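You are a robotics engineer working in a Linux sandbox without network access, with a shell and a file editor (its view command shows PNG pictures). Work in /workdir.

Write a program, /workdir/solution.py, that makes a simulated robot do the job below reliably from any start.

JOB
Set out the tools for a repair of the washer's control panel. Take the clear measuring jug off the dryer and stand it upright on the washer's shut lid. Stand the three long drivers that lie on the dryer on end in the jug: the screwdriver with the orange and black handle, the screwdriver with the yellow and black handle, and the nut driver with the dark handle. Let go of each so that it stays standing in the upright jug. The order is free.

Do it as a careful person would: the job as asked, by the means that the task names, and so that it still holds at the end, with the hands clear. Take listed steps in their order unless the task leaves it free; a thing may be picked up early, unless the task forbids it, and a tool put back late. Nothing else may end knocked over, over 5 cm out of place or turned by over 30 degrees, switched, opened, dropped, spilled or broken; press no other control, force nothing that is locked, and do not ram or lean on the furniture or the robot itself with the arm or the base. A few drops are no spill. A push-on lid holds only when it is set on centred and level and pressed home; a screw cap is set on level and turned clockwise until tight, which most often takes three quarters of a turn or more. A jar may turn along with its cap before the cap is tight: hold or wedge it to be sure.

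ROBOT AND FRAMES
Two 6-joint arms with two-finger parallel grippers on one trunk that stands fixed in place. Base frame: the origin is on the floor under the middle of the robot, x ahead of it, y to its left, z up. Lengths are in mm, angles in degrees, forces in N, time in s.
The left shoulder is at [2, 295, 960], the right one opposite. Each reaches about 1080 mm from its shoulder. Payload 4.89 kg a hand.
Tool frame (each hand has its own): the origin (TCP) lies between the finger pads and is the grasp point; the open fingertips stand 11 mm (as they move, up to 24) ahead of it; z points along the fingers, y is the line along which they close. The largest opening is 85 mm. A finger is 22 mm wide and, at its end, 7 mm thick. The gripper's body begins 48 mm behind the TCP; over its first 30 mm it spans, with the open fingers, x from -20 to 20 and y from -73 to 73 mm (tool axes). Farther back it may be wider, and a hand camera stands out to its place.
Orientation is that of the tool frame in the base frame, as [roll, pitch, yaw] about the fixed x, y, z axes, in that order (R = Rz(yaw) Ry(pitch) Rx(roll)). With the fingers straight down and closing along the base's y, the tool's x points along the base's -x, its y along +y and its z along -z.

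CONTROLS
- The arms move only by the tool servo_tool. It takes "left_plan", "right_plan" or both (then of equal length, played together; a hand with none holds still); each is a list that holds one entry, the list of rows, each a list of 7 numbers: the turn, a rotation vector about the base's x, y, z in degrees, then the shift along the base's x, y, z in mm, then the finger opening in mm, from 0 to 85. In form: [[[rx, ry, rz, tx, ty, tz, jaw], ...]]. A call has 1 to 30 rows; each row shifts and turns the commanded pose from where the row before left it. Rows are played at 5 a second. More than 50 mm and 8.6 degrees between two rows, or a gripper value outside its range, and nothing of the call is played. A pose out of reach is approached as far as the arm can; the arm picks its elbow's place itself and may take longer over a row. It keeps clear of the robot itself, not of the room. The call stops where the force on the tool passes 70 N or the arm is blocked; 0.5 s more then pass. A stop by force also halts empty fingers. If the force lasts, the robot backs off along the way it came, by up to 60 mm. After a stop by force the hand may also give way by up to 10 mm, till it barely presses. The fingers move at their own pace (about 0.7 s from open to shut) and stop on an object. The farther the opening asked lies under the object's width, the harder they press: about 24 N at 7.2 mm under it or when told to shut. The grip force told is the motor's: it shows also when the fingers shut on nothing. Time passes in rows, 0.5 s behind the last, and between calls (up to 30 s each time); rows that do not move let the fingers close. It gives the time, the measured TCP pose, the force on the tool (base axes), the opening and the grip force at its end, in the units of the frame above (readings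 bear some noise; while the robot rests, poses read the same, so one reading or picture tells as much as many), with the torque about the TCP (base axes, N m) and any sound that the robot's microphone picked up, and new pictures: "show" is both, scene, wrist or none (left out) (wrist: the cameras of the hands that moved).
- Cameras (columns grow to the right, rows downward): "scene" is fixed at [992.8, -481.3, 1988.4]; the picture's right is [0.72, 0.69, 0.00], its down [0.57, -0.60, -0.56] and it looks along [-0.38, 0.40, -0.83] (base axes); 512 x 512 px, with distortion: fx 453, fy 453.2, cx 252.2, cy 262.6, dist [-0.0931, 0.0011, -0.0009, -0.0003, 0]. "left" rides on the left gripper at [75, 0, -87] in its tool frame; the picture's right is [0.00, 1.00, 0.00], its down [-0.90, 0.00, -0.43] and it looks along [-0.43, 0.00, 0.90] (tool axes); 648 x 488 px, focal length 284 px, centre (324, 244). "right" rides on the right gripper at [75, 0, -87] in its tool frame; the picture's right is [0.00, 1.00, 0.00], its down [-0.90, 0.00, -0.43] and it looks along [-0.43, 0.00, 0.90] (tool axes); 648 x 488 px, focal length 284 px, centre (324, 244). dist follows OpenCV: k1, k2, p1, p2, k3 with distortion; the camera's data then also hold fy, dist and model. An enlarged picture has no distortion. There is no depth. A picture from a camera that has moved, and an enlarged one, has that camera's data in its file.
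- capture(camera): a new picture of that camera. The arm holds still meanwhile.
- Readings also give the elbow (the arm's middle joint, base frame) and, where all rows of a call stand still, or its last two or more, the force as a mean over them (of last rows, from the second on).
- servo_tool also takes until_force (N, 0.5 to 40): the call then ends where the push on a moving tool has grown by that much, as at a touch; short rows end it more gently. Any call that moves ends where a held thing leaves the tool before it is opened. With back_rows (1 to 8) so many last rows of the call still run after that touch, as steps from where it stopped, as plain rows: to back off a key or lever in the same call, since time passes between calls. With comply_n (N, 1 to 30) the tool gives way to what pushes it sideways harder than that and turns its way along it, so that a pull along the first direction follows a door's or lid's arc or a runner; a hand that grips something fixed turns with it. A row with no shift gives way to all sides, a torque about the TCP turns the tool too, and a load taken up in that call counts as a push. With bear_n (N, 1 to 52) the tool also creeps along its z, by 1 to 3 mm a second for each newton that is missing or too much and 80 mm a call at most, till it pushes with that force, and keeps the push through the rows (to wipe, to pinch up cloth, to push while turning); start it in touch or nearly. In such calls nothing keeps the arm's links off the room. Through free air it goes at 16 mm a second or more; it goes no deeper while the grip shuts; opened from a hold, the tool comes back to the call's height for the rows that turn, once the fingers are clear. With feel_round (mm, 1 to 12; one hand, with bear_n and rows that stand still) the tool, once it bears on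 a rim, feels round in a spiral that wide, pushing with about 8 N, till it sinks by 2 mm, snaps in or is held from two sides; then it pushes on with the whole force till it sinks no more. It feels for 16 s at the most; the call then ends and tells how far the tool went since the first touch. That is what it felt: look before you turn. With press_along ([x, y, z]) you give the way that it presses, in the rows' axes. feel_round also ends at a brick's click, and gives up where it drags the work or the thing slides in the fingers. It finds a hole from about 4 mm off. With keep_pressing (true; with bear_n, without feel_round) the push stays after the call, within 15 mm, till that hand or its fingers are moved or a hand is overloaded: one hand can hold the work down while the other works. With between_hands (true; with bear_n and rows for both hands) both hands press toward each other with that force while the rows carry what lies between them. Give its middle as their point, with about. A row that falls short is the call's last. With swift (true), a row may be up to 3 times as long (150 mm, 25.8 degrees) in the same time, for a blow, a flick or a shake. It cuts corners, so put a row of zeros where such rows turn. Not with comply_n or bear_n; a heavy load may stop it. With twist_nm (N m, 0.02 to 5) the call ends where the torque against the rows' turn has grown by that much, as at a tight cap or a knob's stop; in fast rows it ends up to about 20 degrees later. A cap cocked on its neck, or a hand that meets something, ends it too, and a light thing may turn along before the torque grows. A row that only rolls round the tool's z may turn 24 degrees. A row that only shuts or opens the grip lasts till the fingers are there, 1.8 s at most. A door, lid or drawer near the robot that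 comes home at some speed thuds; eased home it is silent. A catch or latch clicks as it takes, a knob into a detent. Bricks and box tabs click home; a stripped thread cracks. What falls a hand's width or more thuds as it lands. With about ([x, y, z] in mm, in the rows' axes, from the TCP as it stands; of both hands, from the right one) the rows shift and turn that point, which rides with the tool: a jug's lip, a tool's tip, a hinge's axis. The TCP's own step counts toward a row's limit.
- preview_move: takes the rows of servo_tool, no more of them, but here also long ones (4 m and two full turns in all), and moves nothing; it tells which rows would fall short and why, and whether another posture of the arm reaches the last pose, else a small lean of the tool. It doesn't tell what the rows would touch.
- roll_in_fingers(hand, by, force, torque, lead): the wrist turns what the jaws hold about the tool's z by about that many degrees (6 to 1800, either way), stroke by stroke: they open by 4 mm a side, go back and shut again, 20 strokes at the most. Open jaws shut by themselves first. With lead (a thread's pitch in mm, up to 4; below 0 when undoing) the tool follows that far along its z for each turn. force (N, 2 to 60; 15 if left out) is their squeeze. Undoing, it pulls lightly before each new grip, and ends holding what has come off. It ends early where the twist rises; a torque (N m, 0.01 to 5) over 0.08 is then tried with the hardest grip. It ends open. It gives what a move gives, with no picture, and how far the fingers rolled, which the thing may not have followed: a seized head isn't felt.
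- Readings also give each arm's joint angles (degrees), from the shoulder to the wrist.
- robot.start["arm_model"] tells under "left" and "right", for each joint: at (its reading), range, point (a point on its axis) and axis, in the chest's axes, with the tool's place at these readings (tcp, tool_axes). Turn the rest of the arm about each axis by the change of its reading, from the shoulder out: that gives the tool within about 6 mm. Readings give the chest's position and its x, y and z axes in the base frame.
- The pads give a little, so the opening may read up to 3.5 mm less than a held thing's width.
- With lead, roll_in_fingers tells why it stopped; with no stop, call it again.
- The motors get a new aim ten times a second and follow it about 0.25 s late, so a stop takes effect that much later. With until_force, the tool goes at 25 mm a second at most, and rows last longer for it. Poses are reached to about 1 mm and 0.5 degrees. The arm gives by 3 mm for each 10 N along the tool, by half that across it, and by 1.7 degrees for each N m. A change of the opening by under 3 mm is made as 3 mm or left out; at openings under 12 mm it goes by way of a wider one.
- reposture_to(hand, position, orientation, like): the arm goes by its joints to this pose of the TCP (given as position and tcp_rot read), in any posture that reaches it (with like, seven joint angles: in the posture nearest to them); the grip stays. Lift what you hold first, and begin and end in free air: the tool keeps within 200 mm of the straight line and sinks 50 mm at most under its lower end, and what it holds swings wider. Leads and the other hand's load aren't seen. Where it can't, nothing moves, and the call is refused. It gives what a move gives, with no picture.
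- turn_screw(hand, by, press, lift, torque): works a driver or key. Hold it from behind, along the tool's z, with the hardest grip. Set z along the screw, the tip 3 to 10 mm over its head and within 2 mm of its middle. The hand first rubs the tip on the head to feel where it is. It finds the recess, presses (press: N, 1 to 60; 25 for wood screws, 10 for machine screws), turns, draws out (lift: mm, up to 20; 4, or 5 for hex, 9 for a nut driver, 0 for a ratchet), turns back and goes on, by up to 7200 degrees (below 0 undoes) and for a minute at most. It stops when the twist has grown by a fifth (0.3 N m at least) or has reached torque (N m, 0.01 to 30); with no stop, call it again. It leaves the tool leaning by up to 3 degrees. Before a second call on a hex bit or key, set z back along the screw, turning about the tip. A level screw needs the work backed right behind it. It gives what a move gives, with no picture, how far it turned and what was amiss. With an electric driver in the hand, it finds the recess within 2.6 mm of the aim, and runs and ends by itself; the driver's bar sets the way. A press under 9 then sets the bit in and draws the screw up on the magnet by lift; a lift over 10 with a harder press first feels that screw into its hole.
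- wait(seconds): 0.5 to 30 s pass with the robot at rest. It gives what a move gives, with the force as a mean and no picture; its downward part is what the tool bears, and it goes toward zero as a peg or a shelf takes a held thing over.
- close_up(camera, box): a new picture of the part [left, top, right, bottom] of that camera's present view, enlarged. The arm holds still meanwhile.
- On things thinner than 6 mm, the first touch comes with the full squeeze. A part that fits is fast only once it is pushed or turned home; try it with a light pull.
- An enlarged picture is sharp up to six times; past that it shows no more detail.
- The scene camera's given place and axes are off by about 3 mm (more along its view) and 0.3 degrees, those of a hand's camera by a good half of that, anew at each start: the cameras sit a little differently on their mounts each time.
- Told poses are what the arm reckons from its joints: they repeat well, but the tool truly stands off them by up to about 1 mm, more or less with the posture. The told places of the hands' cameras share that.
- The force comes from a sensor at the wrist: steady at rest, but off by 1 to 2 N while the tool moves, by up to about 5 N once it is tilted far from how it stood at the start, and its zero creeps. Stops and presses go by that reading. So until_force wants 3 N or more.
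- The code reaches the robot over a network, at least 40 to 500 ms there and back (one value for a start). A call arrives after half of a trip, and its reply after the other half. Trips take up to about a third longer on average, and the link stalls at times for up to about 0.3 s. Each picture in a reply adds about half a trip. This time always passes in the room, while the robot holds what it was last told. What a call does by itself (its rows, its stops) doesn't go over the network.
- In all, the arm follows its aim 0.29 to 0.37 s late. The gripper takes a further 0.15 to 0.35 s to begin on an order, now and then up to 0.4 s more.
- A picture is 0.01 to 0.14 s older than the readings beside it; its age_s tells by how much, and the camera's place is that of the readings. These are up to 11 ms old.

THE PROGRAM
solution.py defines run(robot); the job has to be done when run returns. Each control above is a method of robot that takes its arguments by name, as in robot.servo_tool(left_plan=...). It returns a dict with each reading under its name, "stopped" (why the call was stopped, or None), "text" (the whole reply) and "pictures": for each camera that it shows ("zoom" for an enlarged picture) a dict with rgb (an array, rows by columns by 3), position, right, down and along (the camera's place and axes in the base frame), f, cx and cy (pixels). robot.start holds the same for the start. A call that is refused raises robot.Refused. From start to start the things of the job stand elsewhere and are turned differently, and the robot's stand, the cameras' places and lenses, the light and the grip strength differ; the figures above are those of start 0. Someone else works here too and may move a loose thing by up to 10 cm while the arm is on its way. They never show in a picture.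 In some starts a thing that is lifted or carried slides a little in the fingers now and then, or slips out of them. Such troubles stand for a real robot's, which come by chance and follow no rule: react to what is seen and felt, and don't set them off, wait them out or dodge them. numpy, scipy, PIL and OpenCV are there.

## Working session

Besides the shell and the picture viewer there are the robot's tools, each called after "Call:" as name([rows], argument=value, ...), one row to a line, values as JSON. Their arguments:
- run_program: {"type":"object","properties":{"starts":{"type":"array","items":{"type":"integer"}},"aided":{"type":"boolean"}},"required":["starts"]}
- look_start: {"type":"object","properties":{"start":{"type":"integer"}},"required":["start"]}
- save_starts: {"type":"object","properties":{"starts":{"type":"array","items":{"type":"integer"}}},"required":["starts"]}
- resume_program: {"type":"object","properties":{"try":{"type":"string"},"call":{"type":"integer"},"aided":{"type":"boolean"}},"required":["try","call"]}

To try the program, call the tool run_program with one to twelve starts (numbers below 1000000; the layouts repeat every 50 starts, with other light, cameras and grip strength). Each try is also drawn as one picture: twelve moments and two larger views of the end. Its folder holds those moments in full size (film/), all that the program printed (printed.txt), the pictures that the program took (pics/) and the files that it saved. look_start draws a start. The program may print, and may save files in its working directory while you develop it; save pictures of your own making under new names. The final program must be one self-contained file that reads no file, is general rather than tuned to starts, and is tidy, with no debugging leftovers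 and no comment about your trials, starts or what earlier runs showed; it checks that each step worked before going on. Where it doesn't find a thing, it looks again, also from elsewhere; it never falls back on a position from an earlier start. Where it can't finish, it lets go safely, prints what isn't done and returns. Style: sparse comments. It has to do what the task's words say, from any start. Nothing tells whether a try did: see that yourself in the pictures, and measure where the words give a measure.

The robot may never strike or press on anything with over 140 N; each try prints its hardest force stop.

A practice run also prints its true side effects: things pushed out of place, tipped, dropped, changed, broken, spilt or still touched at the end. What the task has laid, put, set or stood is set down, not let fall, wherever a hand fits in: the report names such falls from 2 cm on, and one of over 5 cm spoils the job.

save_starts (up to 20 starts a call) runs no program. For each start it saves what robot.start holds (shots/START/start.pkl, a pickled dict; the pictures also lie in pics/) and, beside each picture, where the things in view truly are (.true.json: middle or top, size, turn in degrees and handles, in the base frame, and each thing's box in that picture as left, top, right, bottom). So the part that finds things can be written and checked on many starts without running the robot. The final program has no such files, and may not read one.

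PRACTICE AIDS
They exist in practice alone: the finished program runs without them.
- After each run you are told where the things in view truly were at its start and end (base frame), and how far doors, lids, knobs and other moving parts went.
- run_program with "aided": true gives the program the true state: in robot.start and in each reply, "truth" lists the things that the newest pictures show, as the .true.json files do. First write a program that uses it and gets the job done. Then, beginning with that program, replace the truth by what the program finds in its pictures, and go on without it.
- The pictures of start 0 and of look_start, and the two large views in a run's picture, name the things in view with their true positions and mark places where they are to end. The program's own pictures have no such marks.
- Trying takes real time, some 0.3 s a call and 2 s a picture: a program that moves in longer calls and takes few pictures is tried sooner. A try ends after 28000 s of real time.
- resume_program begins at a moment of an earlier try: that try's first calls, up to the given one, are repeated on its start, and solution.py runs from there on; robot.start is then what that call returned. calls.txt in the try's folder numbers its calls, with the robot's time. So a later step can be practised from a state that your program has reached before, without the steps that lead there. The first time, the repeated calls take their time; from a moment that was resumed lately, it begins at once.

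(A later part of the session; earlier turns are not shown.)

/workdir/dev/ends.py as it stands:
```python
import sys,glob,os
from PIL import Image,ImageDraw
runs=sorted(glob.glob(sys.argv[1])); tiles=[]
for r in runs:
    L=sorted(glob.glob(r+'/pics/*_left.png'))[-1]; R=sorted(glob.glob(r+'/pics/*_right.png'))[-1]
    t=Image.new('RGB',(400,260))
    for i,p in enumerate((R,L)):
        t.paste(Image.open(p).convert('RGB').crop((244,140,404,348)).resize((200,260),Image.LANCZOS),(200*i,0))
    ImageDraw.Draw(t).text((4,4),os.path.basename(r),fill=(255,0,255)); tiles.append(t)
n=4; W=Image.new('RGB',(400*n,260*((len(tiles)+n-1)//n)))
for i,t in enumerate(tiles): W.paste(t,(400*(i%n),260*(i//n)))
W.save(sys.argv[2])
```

View /workdir/dev/s32.png

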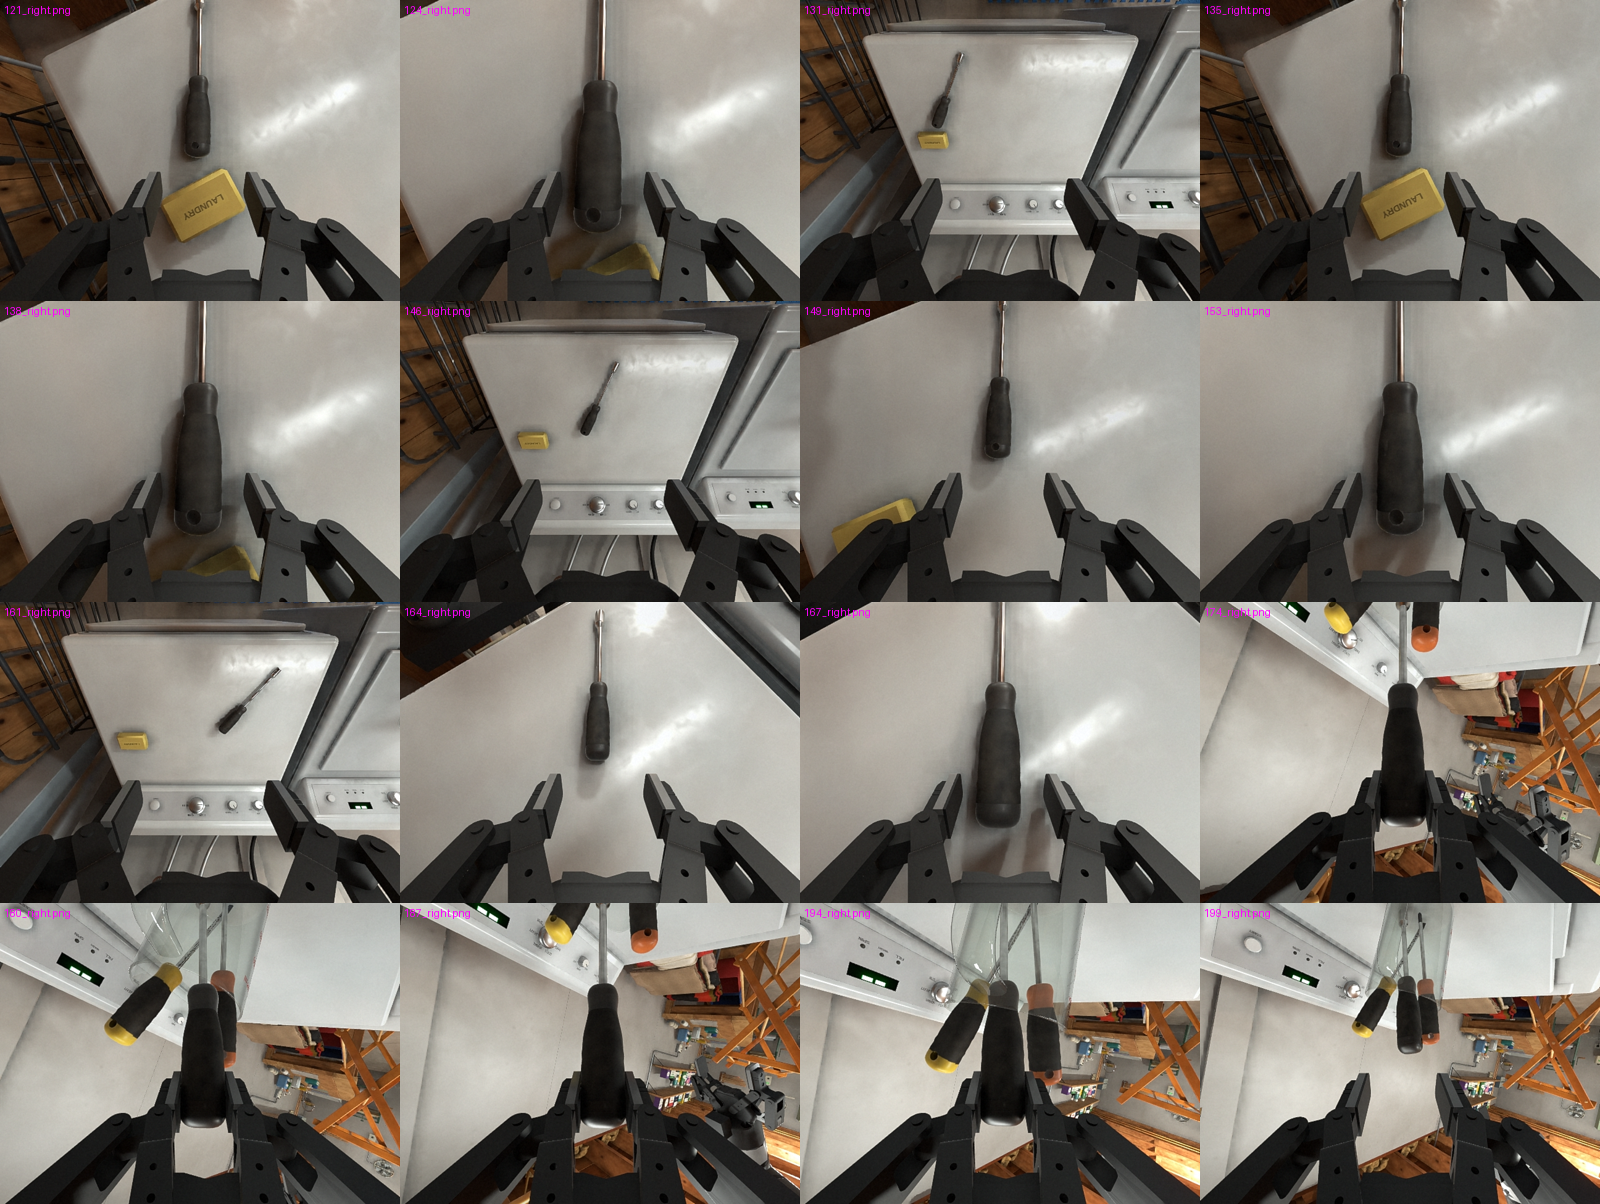

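Call:
run_program(starts=[40,41,42,43,44,45,46,47,48,49], aided=false)

```text
start 40: the program ran to its end; ended at 284 s after 126 calls; force stops 0; side effects: none; picture: runs/018_start40/film.png
truly, at the start (base frame, mm): measuring jug middle [944.0, -144.0, 1044.0], turned -173.0 degrees; washer lid middle [733.0, 349.0, 985.0], turned to -0.0 degrees (shut 0.0, open 104.0); cross screwdriver middle [759.0, -342.0, 987.0], turned -90.0 degrees; flat screwdriver middle [676.0, -325.0, 987.0], turned 97.0 degrees; nut driver middle [601.0, -306.0, 987.0], turned -86.0 degrees
truly, at the end (base frame, mm): measuring jug middle [678.0, 219.0, 1064.0], turned -109.0 degrees; washer lid middle [733.0, 349.0, 985.0], turned to -0.0 degrees (shut 0.0, open 104.0); cross screwdriver middle [663.0, 247.0, 1092.0], turned -65.0 degrees; flat screwdriver middle [705.0, 218.0, 1098.0], turned 134.0 degrees; nut driver middle [659.0, 208.0, 1104.0], turned -15.0 degrees
truly, parts that move: washer lid turns from 0 (shut) to 104 (open) degrees: -0 at the start, -0 to -0 on the way, -0 at the end; dryer heat dial turns from 0 (shut) to 120 (open) degrees: 0 at the start, 0 to 0 on the way, 0 at the end; dryer wrinkle care dial turns from 0 (shut) to 60 (open) degrees: 0 at the start, 0 to 0 on the way, 0 at the end; dryer timer dial turns from 0 (shut) to 180 (open) degrees: -0 at the start, -0 to -0 on the way, -0 at the end; washer start button slides from 0 (shut) to 5 (open) mm: -0 at the start, -0 to -0 on the way, -0 at the end; dryer start button slides from 0 (shut) to 5 (open) mm: -0 at the start, -0 to -0 on the way, -0 at the end; washer cycle dial turns from 0 (shut) to 250 (open) degrees: -0 at the start, -0 to -0 on the way, -0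 at the end; dryer drum turns from 0 (shut) to 360 (open) degrees: 0 at the start, 0 to 0 on the way, 0 at the end
measuring jug: it is not where it was
The jug stands on the washer's lid with the three drivers standing in it.

start 41: the program ran to its end; ended at 246 s after 100 calls; force stops 0; side effects: none; picture: runs/018_start41/film.png
truly, at the start (base frame, mm): measuring jug middle [923.0, -299.0, 1044.0], turned 83.0 degrees; washer lid middle [733.0, 299.0, 985.0], turned to -0.0 degrees (shut 0.0, open 104.0); cross screwdriver middle [789.0, -424.0, 987.0], turned -86.0 degrees; flat screwdriver middle [660.0, -310.0, 987.0], turned -90.0 degrees; nut driver middle [594.0, -562.0, 987.0], turned -8.0 degrees
truly, at the end (base frame, mm): measuring jug middle [694.0, 209.0, 1064.0], turned 55.0 degrees; washer lid middle [733.0, 299.0, 985.0], turned to -0.0 degrees (shut 0.0, open 104.0); cross screwdriver middle [676.0, 219.0, 1095.0], turned -93.0 degrees; flat screwdriver middle [710.0, 198.0, 1099.0], turned 160.0 degrees; nut driver middle [675.0, 171.0, 1097.0], turned 54.0 degrees
truly, parts that move: washer lid turns from 0 (shut) to 104 (open) degrees: -0 at the start, -0 to -0 on the way, -0 at the end; dryer wrinkle care dial turns from 0 (shut) to 60 (open) degrees: 0 at the start, 0 to 0 on the way, 0 at the end; dryer heat dial turns from 0 (shut) to 120 (open) degrees: 0 at the start, 0 to 0 on the way, 0 at the end; dryer timer dial turns from 0 (shut) to 180 (open) degrees: -0 at the start, -0 to -0 on the way, -0 at the end; dryer start button slides from 0 (shut) to 5 (open) mm: -0 at the start, -0 to -0 on the way, -0 at the end; washer start button slides from 0 (shut) to 5 (open) mm: -0 at the start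, -0 to -0 on the way, -0 at the end; washer cycle dial turns from 0 (shut) to 250 (open) degrees: 0 at the start, 0 to 0 on the way, 0 at the end; washer temperature dial turns from 0 (shut) to 120 (open) degrees: 0 at the start, 0 to 0 on the way, 0 at the end
The jug stands on the washer's lid with the three drivers standing in it.

start 42: the program ran to its end; ended at 255 s after 120 calls; force stops 0; side effects: none; picture: runs/018_start42/film.png
truly, at the start (base frame, mm): measuring jug middle [892.0, -239.0, 1044.0], turned -87.0 degrees; washer lid middle [683.0, 299.0, 985.0], turned to -0.0 degrees (shut 0.0, open 104.0); cross screwdriver middle [582.0, -238.0, 987.0], turned -157.0 degrees; flat screwdriver middle [749.0, -529.0, 987.0], turned 9.0 degrees; nut driver middle [513.0, -663.0, 987.0], turned -121.0 degrees
truly, at the end (base frame, mm): measuring jug middle [651.0, 222.0, 1064.0], turned -105.0 degrees; washer lid middle [683.0, 299.0, 985.0], turned to -0.0 degrees (shut 0.0, open 104.0); cross screwdriver middle [639.0, 255.0, 1094.0], turned -82.0 degrees; flat screwdriver middle [682.0, 231.0, 1100.0], turned 161.0 degrees; nut driver middle [631.0, 209.0, 1105.0], turned 13.0 degrees
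truly, parts that move: washer lid turns from 0 (shut) to 104 (open) degrees: -0 at the start, -0 to -0 on the way, -0 at the end; dryer heat dial turns from 0 (shut) to 120 (open) degrees: 0 at the start, 0 to 0 on the way, 0 at the end; dryer wrinkle care dial turns from 0 (shut) to 60 (open) degrees: 0 at the start, 0 to 0 on the way, 0 at the end; dryer timer dial turns from 0 (shut) to 180 (open) degrees: -0 at the start, -0 to -0 on the way, -0 at the end; washer start button slides from 0 (shut) to 5 (open) mm: -0 at the start, -0 to -0 on the way, -0 at the end; dryer start button slides from 0 (shut) to 5 (open) mm: -0 at the start, -0 to -0 on the way, -0 at the end; washer cycle dial turns from 0 (shut) to 250 (open) degrees: -0 at the start, -0 to -0 on the way, -0 at the end; washer temperature dial turns from 0 (shut) to 120 (open) degrees: 0 at the start, 0 to 0 on the way, 0 at the end
measuring jug: it is not where it was
nut driver: it slipped out of the fingers
The jug stands on the washer's lid with the three drivers standing in it.

start 43: the program ran to its end; ended at 264 s after 111 calls; force stops 0; side effects: none; picture: runs/018_start43/film.png
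truly, at the start (base frame, mm): measuring jug middle [926.0, -255.0, 1044.0], turned -95.0 degrees; washer lid middle [683.0, 349.0, 985.0], turned to -0.0 degrees (shut 0.0, open 104.0); cross screwdriver middle [789.0, -405.0, 987.0], turned 10.0 degrees; flat screwdriver middle [800.0, -221.0, 987.0], turned -94.0 degrees; nut driver middle [576.0, -203.0, 987.0], turned 74.0 degrees
truly, at the end (base frame, mm): measuring jug middle [627.0, 235.0, 1064.0], turned -111.0 degrees; washer lid middle [683.0, 349.0, 985.0], turned to -0.0 degrees (shut 0.0, open 104.0); cross screwdriver middle [613.0, 264.0, 1094.0], turned -65.0 degrees; flat screwdriver middle [657.0, 255.0, 1098.0], turned 160.0 degrees; nut driver middle [634.0, 225.0, 1098.0], turned 59.0 degrees
truly, parts that move: washer lid turns from 0 (shut) to 104 (open) degrees: -0 at the start, -0 to -0 on the way, -0 at the end; dryer wrinkle care dial turns from 0 (shut) to 60 (open) degrees: 0 at the start, 0 to 0 on the way, 0 at the end; dryer heat dial turns from 0 (shut) to 120 (open) degrees: 0 at the start, 0 to 0 on the way, 0 at the end; dryer timer dial turns from 0 (shut) to 180 (open) degrees: -0 at the start, -0 to -0 on the way, -0 at the end; dryer start button slides from 0 (shut) to 5 (open) mm: -0 at the start, -0 to -0 on the way, -0 at the end; washer start button slides from 0 (shut) to 5 (open) mm: -0 at the start, -0 to -0 on the way, -0 at the end; washer cycle dial turns from 0 (shut) to 250 (open) degrees: 0 at the start, 0 to 0 on the way, 0 at the end; washer temperature dial turns from 0 (shut) to 120 (open) degrees: 0 at the start, 0 to 0 on the way, 0 at the end
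The jug stands on the washer's lid with the three drivers standing in it.

start 44: the program ran to its end; ended at 288 s after 131 calls; force stops 0; side effects: none; picture: runs/018_start44/film.png
truly, at the start (base frame, mm): measuring jug middle [853.0, -407.0, 1044.0], turned -82.0 degrees; washer lid middle [683.0, 399.0, 985.0], turned to -0.0 degrees (shut 0.0, open 104.0); cross screwdriver middle [757.0, -138.0, 987.0], turned 51.0 degrees; flat screwdriver middle [544.0, -296.0, 987.0], turned 32.0 degrees; nut driver middle [524.0, -587.0, 987.0], turned 118.0 degrees
truly, at the end (base frame, mm): measuring jug middle [616.0, 249.0, 1064.0], turned -98.0 degrees; washer lid middle [683.0, 399.0, 985.0], turned to -0.0 degrees (shut 0.0, open 104.0); cross screwdriver middle [598.0, 280.0, 1094.0], turned -60.0 degrees; flat screwdriver middle [645.0, 262.0, 1100.0], turned 163.0 degrees; nut driver middle [611.0, 237.0, 1105.0], turned 52.0 degrees
truly, parts that move: washer lid turns from 0 (shut) to 104 (open) degrees: -0 at the start, -0 to -0 on the way, -0 at the end; dryer start button slides from 0 (shut) to 5 (open) mm: -0 at the start, -0 to -0 on the way, -0 at the end; dryer timer dial turns from 0 (shut) to 180 (open) degrees: -0 at the start, -0 to -0 on the way, -0 at the end; dryer wrinkle care dial turns from 0 (shut) to 60 (open) degrees: 0 at the start, 0 to 0 on the way, 0 at the end; dryer heat dial turns from 0 (shut) to 120 (open) degrees: 0 at the start, 0 to 0 on the way, 0 at the end; washer start button slides from 0 (shut) to 5 (open) mm: -0 at the start, -0 to -0 on the way, -0 at the end; washer cycle dial turns from 0 (shut) to 250 (open) degrees: 0 at the start, 0 to 0 on the way, 0 at the end;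 dryer drum turns from 0 (shut) to 360 (open) degrees: 0 at the start, 0 to 0 on the way, 0 at the end
nut driver: it slipped out of the fingers
nut driver: it slipped out of the fingers
nut driver: it is not where it was
The jug stands on the washer's lid with the three drivers standing in it.

start 45: the program ran to its end; ended at 217 s after 104 calls; force stops 0; side effects: none; picture: runs/018_start45/film.png
truly, at the start (base frame, mm): measuring jug middle [835.0, -208.0, 1044.0], turned -89.0 degrees; washer lid middle [683.0, 349.0, 985.0], turned to -0.0 degrees (shut 0.0, open 104.0); cross screwdriver middle [671.0, -131.0, 987.0], turned 83.0 degrees; flat screwdriver middle [610.0, -174.0, 987.0], turned -90.0 degrees; nut driver middle [593.0, -333.0, 987.0], turned -9.0 degrees
truly, at the end (base frame, mm): measuring jug middle [632.0, 233.0, 1064.0], turned -103.0 degrees; washer lid middle [683.0, 349.0, 985.0], turned to -0.0 degrees (shut 0.0, open 104.0); cross screwdriver middle [612.0, 261.0, 1095.0], turned -68.0 degrees; flat screwdriver middle [655.0, 241.0, 1095.0], turned 148.0 degrees; nut driver middle [637.0, 212.0, 1107.0], turned 85.0 degrees
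truly, parts that move: washer lid turns from 0 (shut) to 104 (open) degrees: -0 at the start, -0 to -0 on the way, -0 at the end; dryer wrinkle care dial turns from 0 (shut) to 60 (open) degrees: 0 at the start, 0 to 0 on the way, 0 at the end; dryer heat dial turns from 0 (shut) to 120 (open) degrees: 0 at the start, 0 to 0 on the way, 0 at the end; dryer timer dial turns from 0 (shut) to 180 (open) degrees: -0 at the start, -0 to -0 on the way, -0 at the end; washer start button slides from 0 (shut) to 5 (open) mm: -0 at the start, -0 to -0 on the way, -0 at the end; dryer start button slides from 0 (shut) to 5 (open) mm: -0 at the start, -0 to -0 on the way, -0 at the end; washer cycle dial turns from 0 (shut) to 250 (open) degrees: 0 at the start, 0 to 0 on the way, 0 at the end; washer temperature dial turns from 0 (shut) to 120 (open) degrees: -0 at the start, -0 to -0 on the way, -0 at the end
nut driver: it is not where it was
The jug stands on the washer's lid with the three drivers standing in it.

start 46: the program ran to its end; ended at 262 s after 126 calls; force stops 0; side effects: none; picture: runs/018_start46/film.png
truly, at the start (base frame, mm): measuring jug middle [859.0, -88.0, 1044.0], turned 101.0 degrees; washer lid middle [683.0, 449.0, 985.0], turned to -0.0 degrees (shut 0.0, open 104.0); cross screwdriver middle [772.0, -334.0, 987.0], turned 168.0 degrees; flat screwdriver middle [582.0, -91.0, 987.0], turned 26.0 degrees; nut driver middle [587.0, -446.0, 987.0], turned 21.0 degrees
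truly, at the end (base frame, mm): measuring jug middle [624.0, 282.0, 1064.0], turned 58.0 degrees; washer lid middle [683.0, 449.0, 985.0], turned to -0.0 degrees (shut 0.0, open 104.0); cross screwdriver middle [599.0, 286.0, 1094.0], turned -66.0 degrees; flat screwdriver middle [638.0, 260.0, 1096.0], turned 146.0 degrees; nut driver middle [630.0, 237.0, 1106.0], turned 81.0 degrees
truly, parts that move: washer lid turns from 0 (shut) to 104 (open) degrees: -0 at the start, -0 to -0 on the way, -0 at the end; dryer wrinkle care dial turns from 0 (shut) to 60 (open) degrees: 0 at the start, 0 to 0 on the way, 0 at the end; dryer heat dial turns from 0 (shut) to 120 (open) degrees: 0 at the start, 0 to 0 on the way, 0 at the end; dryer timer dial turns from 0 (shut) to 180 (open) degrees: -0 at the start, -0 to -0 on the way, -0 at the end; washer start button slides from 0 (shut) to 5 (open) mm: -0 at the start, -0 to -0 on the way, -0 at the end; dryer start button slides from 0 (shut) to 5 (open) mm: -0 at the start, -0 to -0 on the way, -0 at the end; washer cycle dial turns from 0 (shut) to 250 (open) degrees: 0 at the start, 0 to 0 on the way, 0 at the end; dryer drum turns from 0 (shut) to 360 (open) degrees: 0 at the start, 0 to 0 on the way, 0 at the end
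The jug stands on the washer's lid with the three drivers standing in it.

start 47: the program ran to its end; ended at 266 s after 108 calls; force stops 0; side effects: none; picture: runs/018_start47/film.png
truly, at the start (base frame, mm): measuring jug middle [904.0, -152.0, 1044.0], turned 86.0 degrees; washer lid middle [683.0, 399.0, 985.0], turned to -0.0 degrees (shut 0.0, open 104.0); cross screwdriver middle [767.0, -172.0, 987.0], turned 102.0 degrees; flat screwdriver middle [672.0, -299.0, 987.0], turned -97.0 degrees; nut driver middle [600.0, -73.0, 987.0], turned -91.0 degrees
truly, at the end (base frame, mm): measuring jug middle [630.0, 270.0, 1064.0], turned 65.0 degrees; washer lid middle [683.0, 399.0, 985.0], turned to -0.0 degrees (shut 0.0, open 104.0); cross screwdriver middle [604.0, 275.0, 1095.0], turned -67.0 degrees; flat screwdriver middle [647.0, 259.0, 1095.0], turned 151.0 degrees; nut driver middle [621.0, 227.0, 1098.0], turned 56.0 degrees
truly, parts that move: washer lid turns from 0 (shut) to 104 (open) degrees: -0 at the start, -0 to -0 on the way, -0 at the end; dryer wrinkle care dial turns from 0 (shut) to 60 (open) degrees: 0 at the start, 0 to 0 on the way, 0 at the end; dryer heat dial turns from 0 (shut) to 120 (open) degrees: 0 at the start, 0 to 0 on the way, 0 at the end; dryer timer dial turns from 0 (shut) to 180 (open) degrees: -0 at the start, -0 to -0 on the way, -0 at the end; washer start button slides from 0 (shut) to 5 (open) mm: -0 at the start, -0 to -0 on the way, -0 at the end; dryer start button slides from 0 (shut) to 5 (open) mm: -0 at the start, -0 to -0 on the way, -0 at the end; washer cycle dial turns from 0 (shut) to 250 (open) degrees: 0 at the start, 0 to 0 on the way, 0 at the end; dryer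 drum turns from 0 (shut) to 360 (open) degrees: 0 at the start, 0 to 0 on the way, 0 at the end
yellow screwdriver: it is not where it was
The jug stands on the washer's lid with the three drivers standing in it.

start 48: the program ran to its end; ended at 317 s after 151 calls; force stops 0; side effects: none; picture: runs/018_start48/film.png
truly, at the start (base frame, mm): measuring jug middle [786.0, -5.0, 1044.0], turned 173.0 degrees; washer lid middle [683.0, 449.0, 985.0], turned to -0.0 degrees (shut 0.0, open 104.0); cross screwdriver middle [902.0, -191.0, 987.0], turned 128.0 degrees; flat screwdriver middle [640.0, -362.0, 987.0], turned 91.0 degrees; nut driver middle [516.0, -167.0, 987.0], turned -81.0 degrees
truly, at the end (base frame, mm): measuring jug middle [596.0, 276.0, 1064.0], turned -161.0 degrees; washer lid middle [683.0, 449.0, 985.0], turned to -0.0 degrees (shut 0.0, open 104.0); cross screwdriver middle [590.0, 291.0, 1092.0], turned -59.0 degrees; flat screwdriver middle [645.0, 281.0, 1100.0], turned 146.0 degrees; nut driver middle [591.0, 247.0, 1105.0], turned -3.0 degrees
truly, parts that move: washer lid turns from 0 (shut) to 104 (open) degrees: -0 at the start, -0 to -0 on the way, -0 at the end; dryer heat dial turns from 0 (shut) to 120 (open) degrees: 0 at the start, 0 to 0 on the way, 0 at the end; dryer wrinkle care dial turns from 0 (shut) to 60 (open) degrees: 0 at the start, 0 to 0 on the way, 0 at the end; washer start button slides from 0 (shut) to 5 (open) mm: -0 at the start, -0 to -0 on the way, -0 at the end; dryer timer dial turns from 0 (shut) to 180 (open) degrees: -0 at the start, -0 to -0 on the way, -0 at the end; washer cycle dial turns from 0 (shut) to 250 (open) degrees: 0 at the start, 0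 to 0 on the way, 0 at the end; dryer start button slides from 0 (shut) to 5 (open) mm: -0 at the start, -0 to -0 on the way, -0 at the end; cold supply valve turns from 0 (shut) to 270 (open) degrees: 270 at the start, 270 to 270 on the way, 270 at the end
orange screwdriver: it slipped out of the fingers
yellow screwdriver: it slipped out of the fingers
yellow screwdriver: it slipped out of the fingers
The jug stands on the washer's lid with the three drivers standing in it.

start 49: the program ran to its end; ended at 250 s after 105 calls; force stops 0; side effects: none; picture: runs/018_start49/film.png
truly, at the start (base frame, mm): measuring jug middle [918.0, -200.0, 1044.0], turned 101.0 degrees; washer lid middle [683.0, 299.0, 985.0], turned to -0.0 degrees (shut 0.0, open 104.0); cross screwdriver middle [792.0, -219.0, 987.0], turned 100.0 degrees; flat screwdriver middle [676.0, -260.0, 987.0], turned -90.0 degrees; nut driver middle [549.0, -409.0, 987.0], turned -111.0 degrees
truly, at the end (base frame, mm): measuring jug middle [653.0, 247.0, 1064.0], turned 79.0 degrees; washer lid middle [683.0, 299.0, 985.0], turned to -0.0 degrees (shut 0.0, open 104.0); cross screwdriver middle [637.0, 253.0, 1095.0], turned -84.0 degrees; flat screwdriver middle [677.0, 227.0, 1099.0], turned 162.0 degrees; nut driver middle [625.0, 206.0, 1105.0], turned -9.0 degrees
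truly, parts that move: washer lid turns from 0 (shut) to 104 (open) degrees: -0 at the start, -0 to -0 on the way, -0 at the end; dryer heat dial turns from 0 (shut) to 120 (open) degrees: 0 at the start, 0 to 0 on the way, 0 at the end; dryer wrinkle care dial turns from 0 (shut) to 60 (open) degrees: 0 at the start, 0 to 0 on the way, 0 at the end; dryer timer dial turns from 0 (shut) to 180 (open) degrees: -0 at the start, -0 to -0 on the way, -0 at the end; washer start button slides from 0 (shut) to 5 (open) mm: -0 at the start, -0 to -0 on the way, -0 at the end; dryer start button slides from 0 (shut) to 5 (open) mm: -0 at the start, -0 to -0 on the way, -0 at the end; washer cycle dial turns from 0 (shut) to 250 (open) degrees: 0 at the start, 0 to 0 on the way, 0 at the end; washer temperature dial turns from 0 (shut) to 120 (open) degrees: 0 at the start, 0 to 0 on the way, 0 at the end
The jug stands on the washer's lid with the three drivers standing in it.
```

```bash
cd /workdir && python3 dev/ends.py 'runs/018_*' dev/ends018.png; for r in runs/01[78]_*; do echo -n "$(basename $r): slips $(grep -c slipped $r/printed.txt) moved $(grep -c 'not where' $r/printed.txt) other $(grep -v -c -E 'slipped|not where|jug stands' $r/printed.txt); "; cmp $r/solution.py solution.py && echo same; done; grep -n "#" solution.py; grep -n -i -E "start [0-9]|trial|truth|debug|open\(" solution.py; grep -n "print(" solution.py
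```

```text
017_start30: slips 0 moved 0 other 0; same
017_start31: slips 0 moved 0 other 0; same
017_start32: slips 3 moved 1 other 0; same
017_start33: slips 0 moved 0 other 0; same
017_start34: slips 3 moved 0 other 0; same
017_start35: slips 0 moved 1 other 0; same
017_start36: slips 0 moved 0 other 0; same
017_start37: slips 0 moved 0 other 0; same
017_start38: slips 0 moved 0 other 0; same
017_start39: slips 0 moved 1 other 0; same
018_start40: slips 0 moved 1 other 0; same
018_start41: slips 0 moved 0 other 0; same
018_start42: slips 1 moved 1 other 0; same
018_start43: slips 0 moved 0 other 0; same
018_start44: slips 2 moved 1 other 0; same
018_start45: slips 0 moved 1 other 0; same
018_start46: slips 0 moved 0 other 0; same
018_start47: slips 0 moved 1 other 0; same
018_start48: slips 3 moved 0 other 0; same
018_start49: slips 0 moved 0 other 0; same
12:# Sizes of the things in mm. Plan extents (x0, x1, y0, y1) count from the middle of the lid.
39:# ---------------------------------------------------------------- geometry
127:# ---------------------------------------------------------------- things
289:# ---------------------------------------------------------------- arms
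390:# ---------------------------------------------------------------- planning
769:# ---------------------------------------------------------------- seeing
1121:    midway = best * [1, 1, 0, 1, 0]  # the pads centre it; what shows to the side is the cameras' error
1168:# ---------------------------------------------------------------- doing
1170:# The least fits that count as seen; less will do for a thing that shows just where it is expected.
1185:    # ---- moving
1257:    # ---- looking
1383:    # ---- the steps
1563:                print(f"{NAME[name]}: {trouble}")
1583:        print(f"Stopped: {trouble}")
1587:        print("Not seen to stand in its place:", ", ".join(NAME[name] for name in job.undone))
1589:        print("The jug stands on the washer's lid with the three drivers standing in it.")
```

View /workdir/dev/ends018.png

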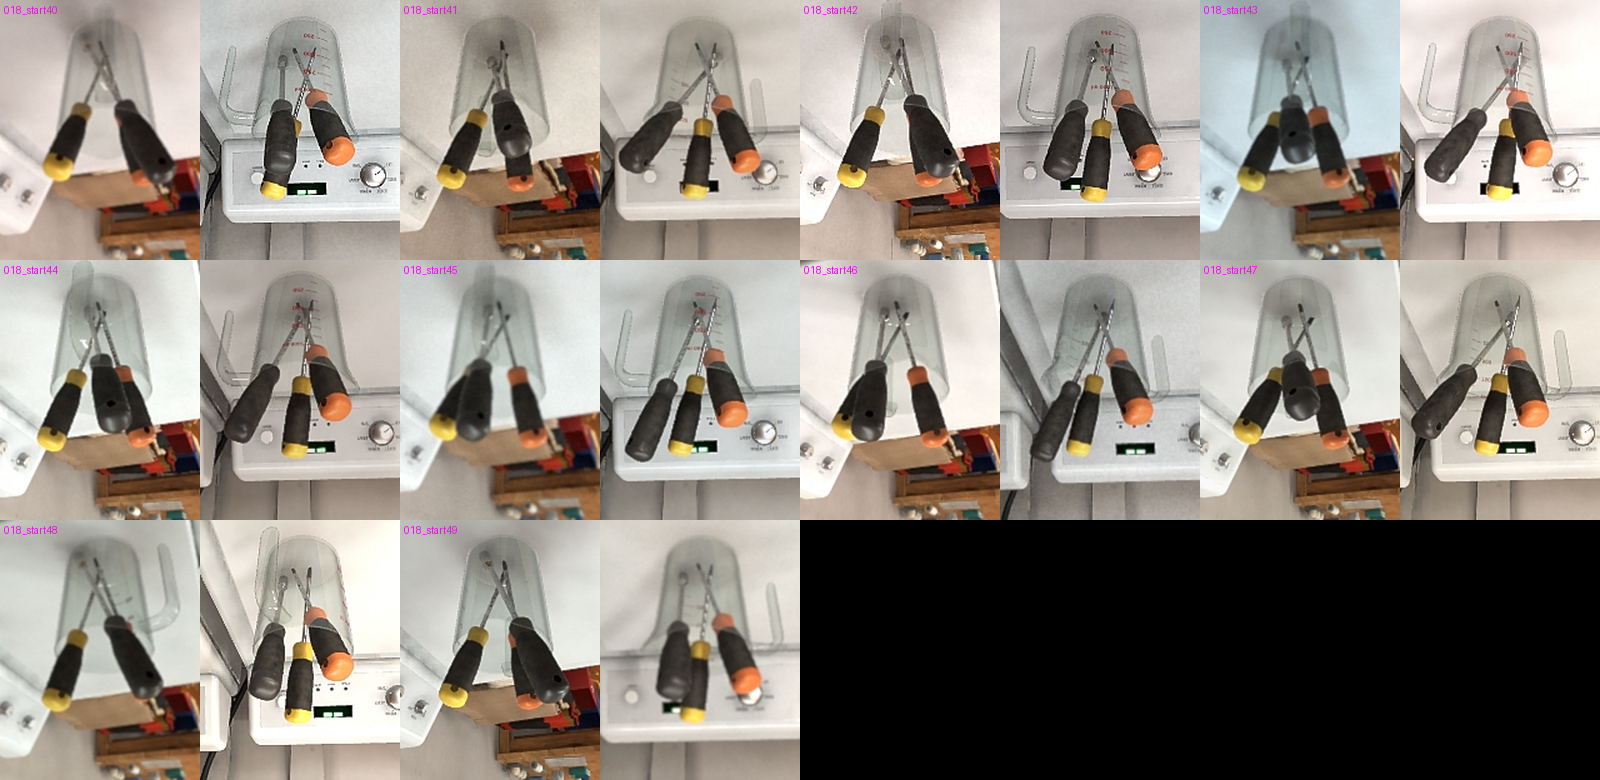

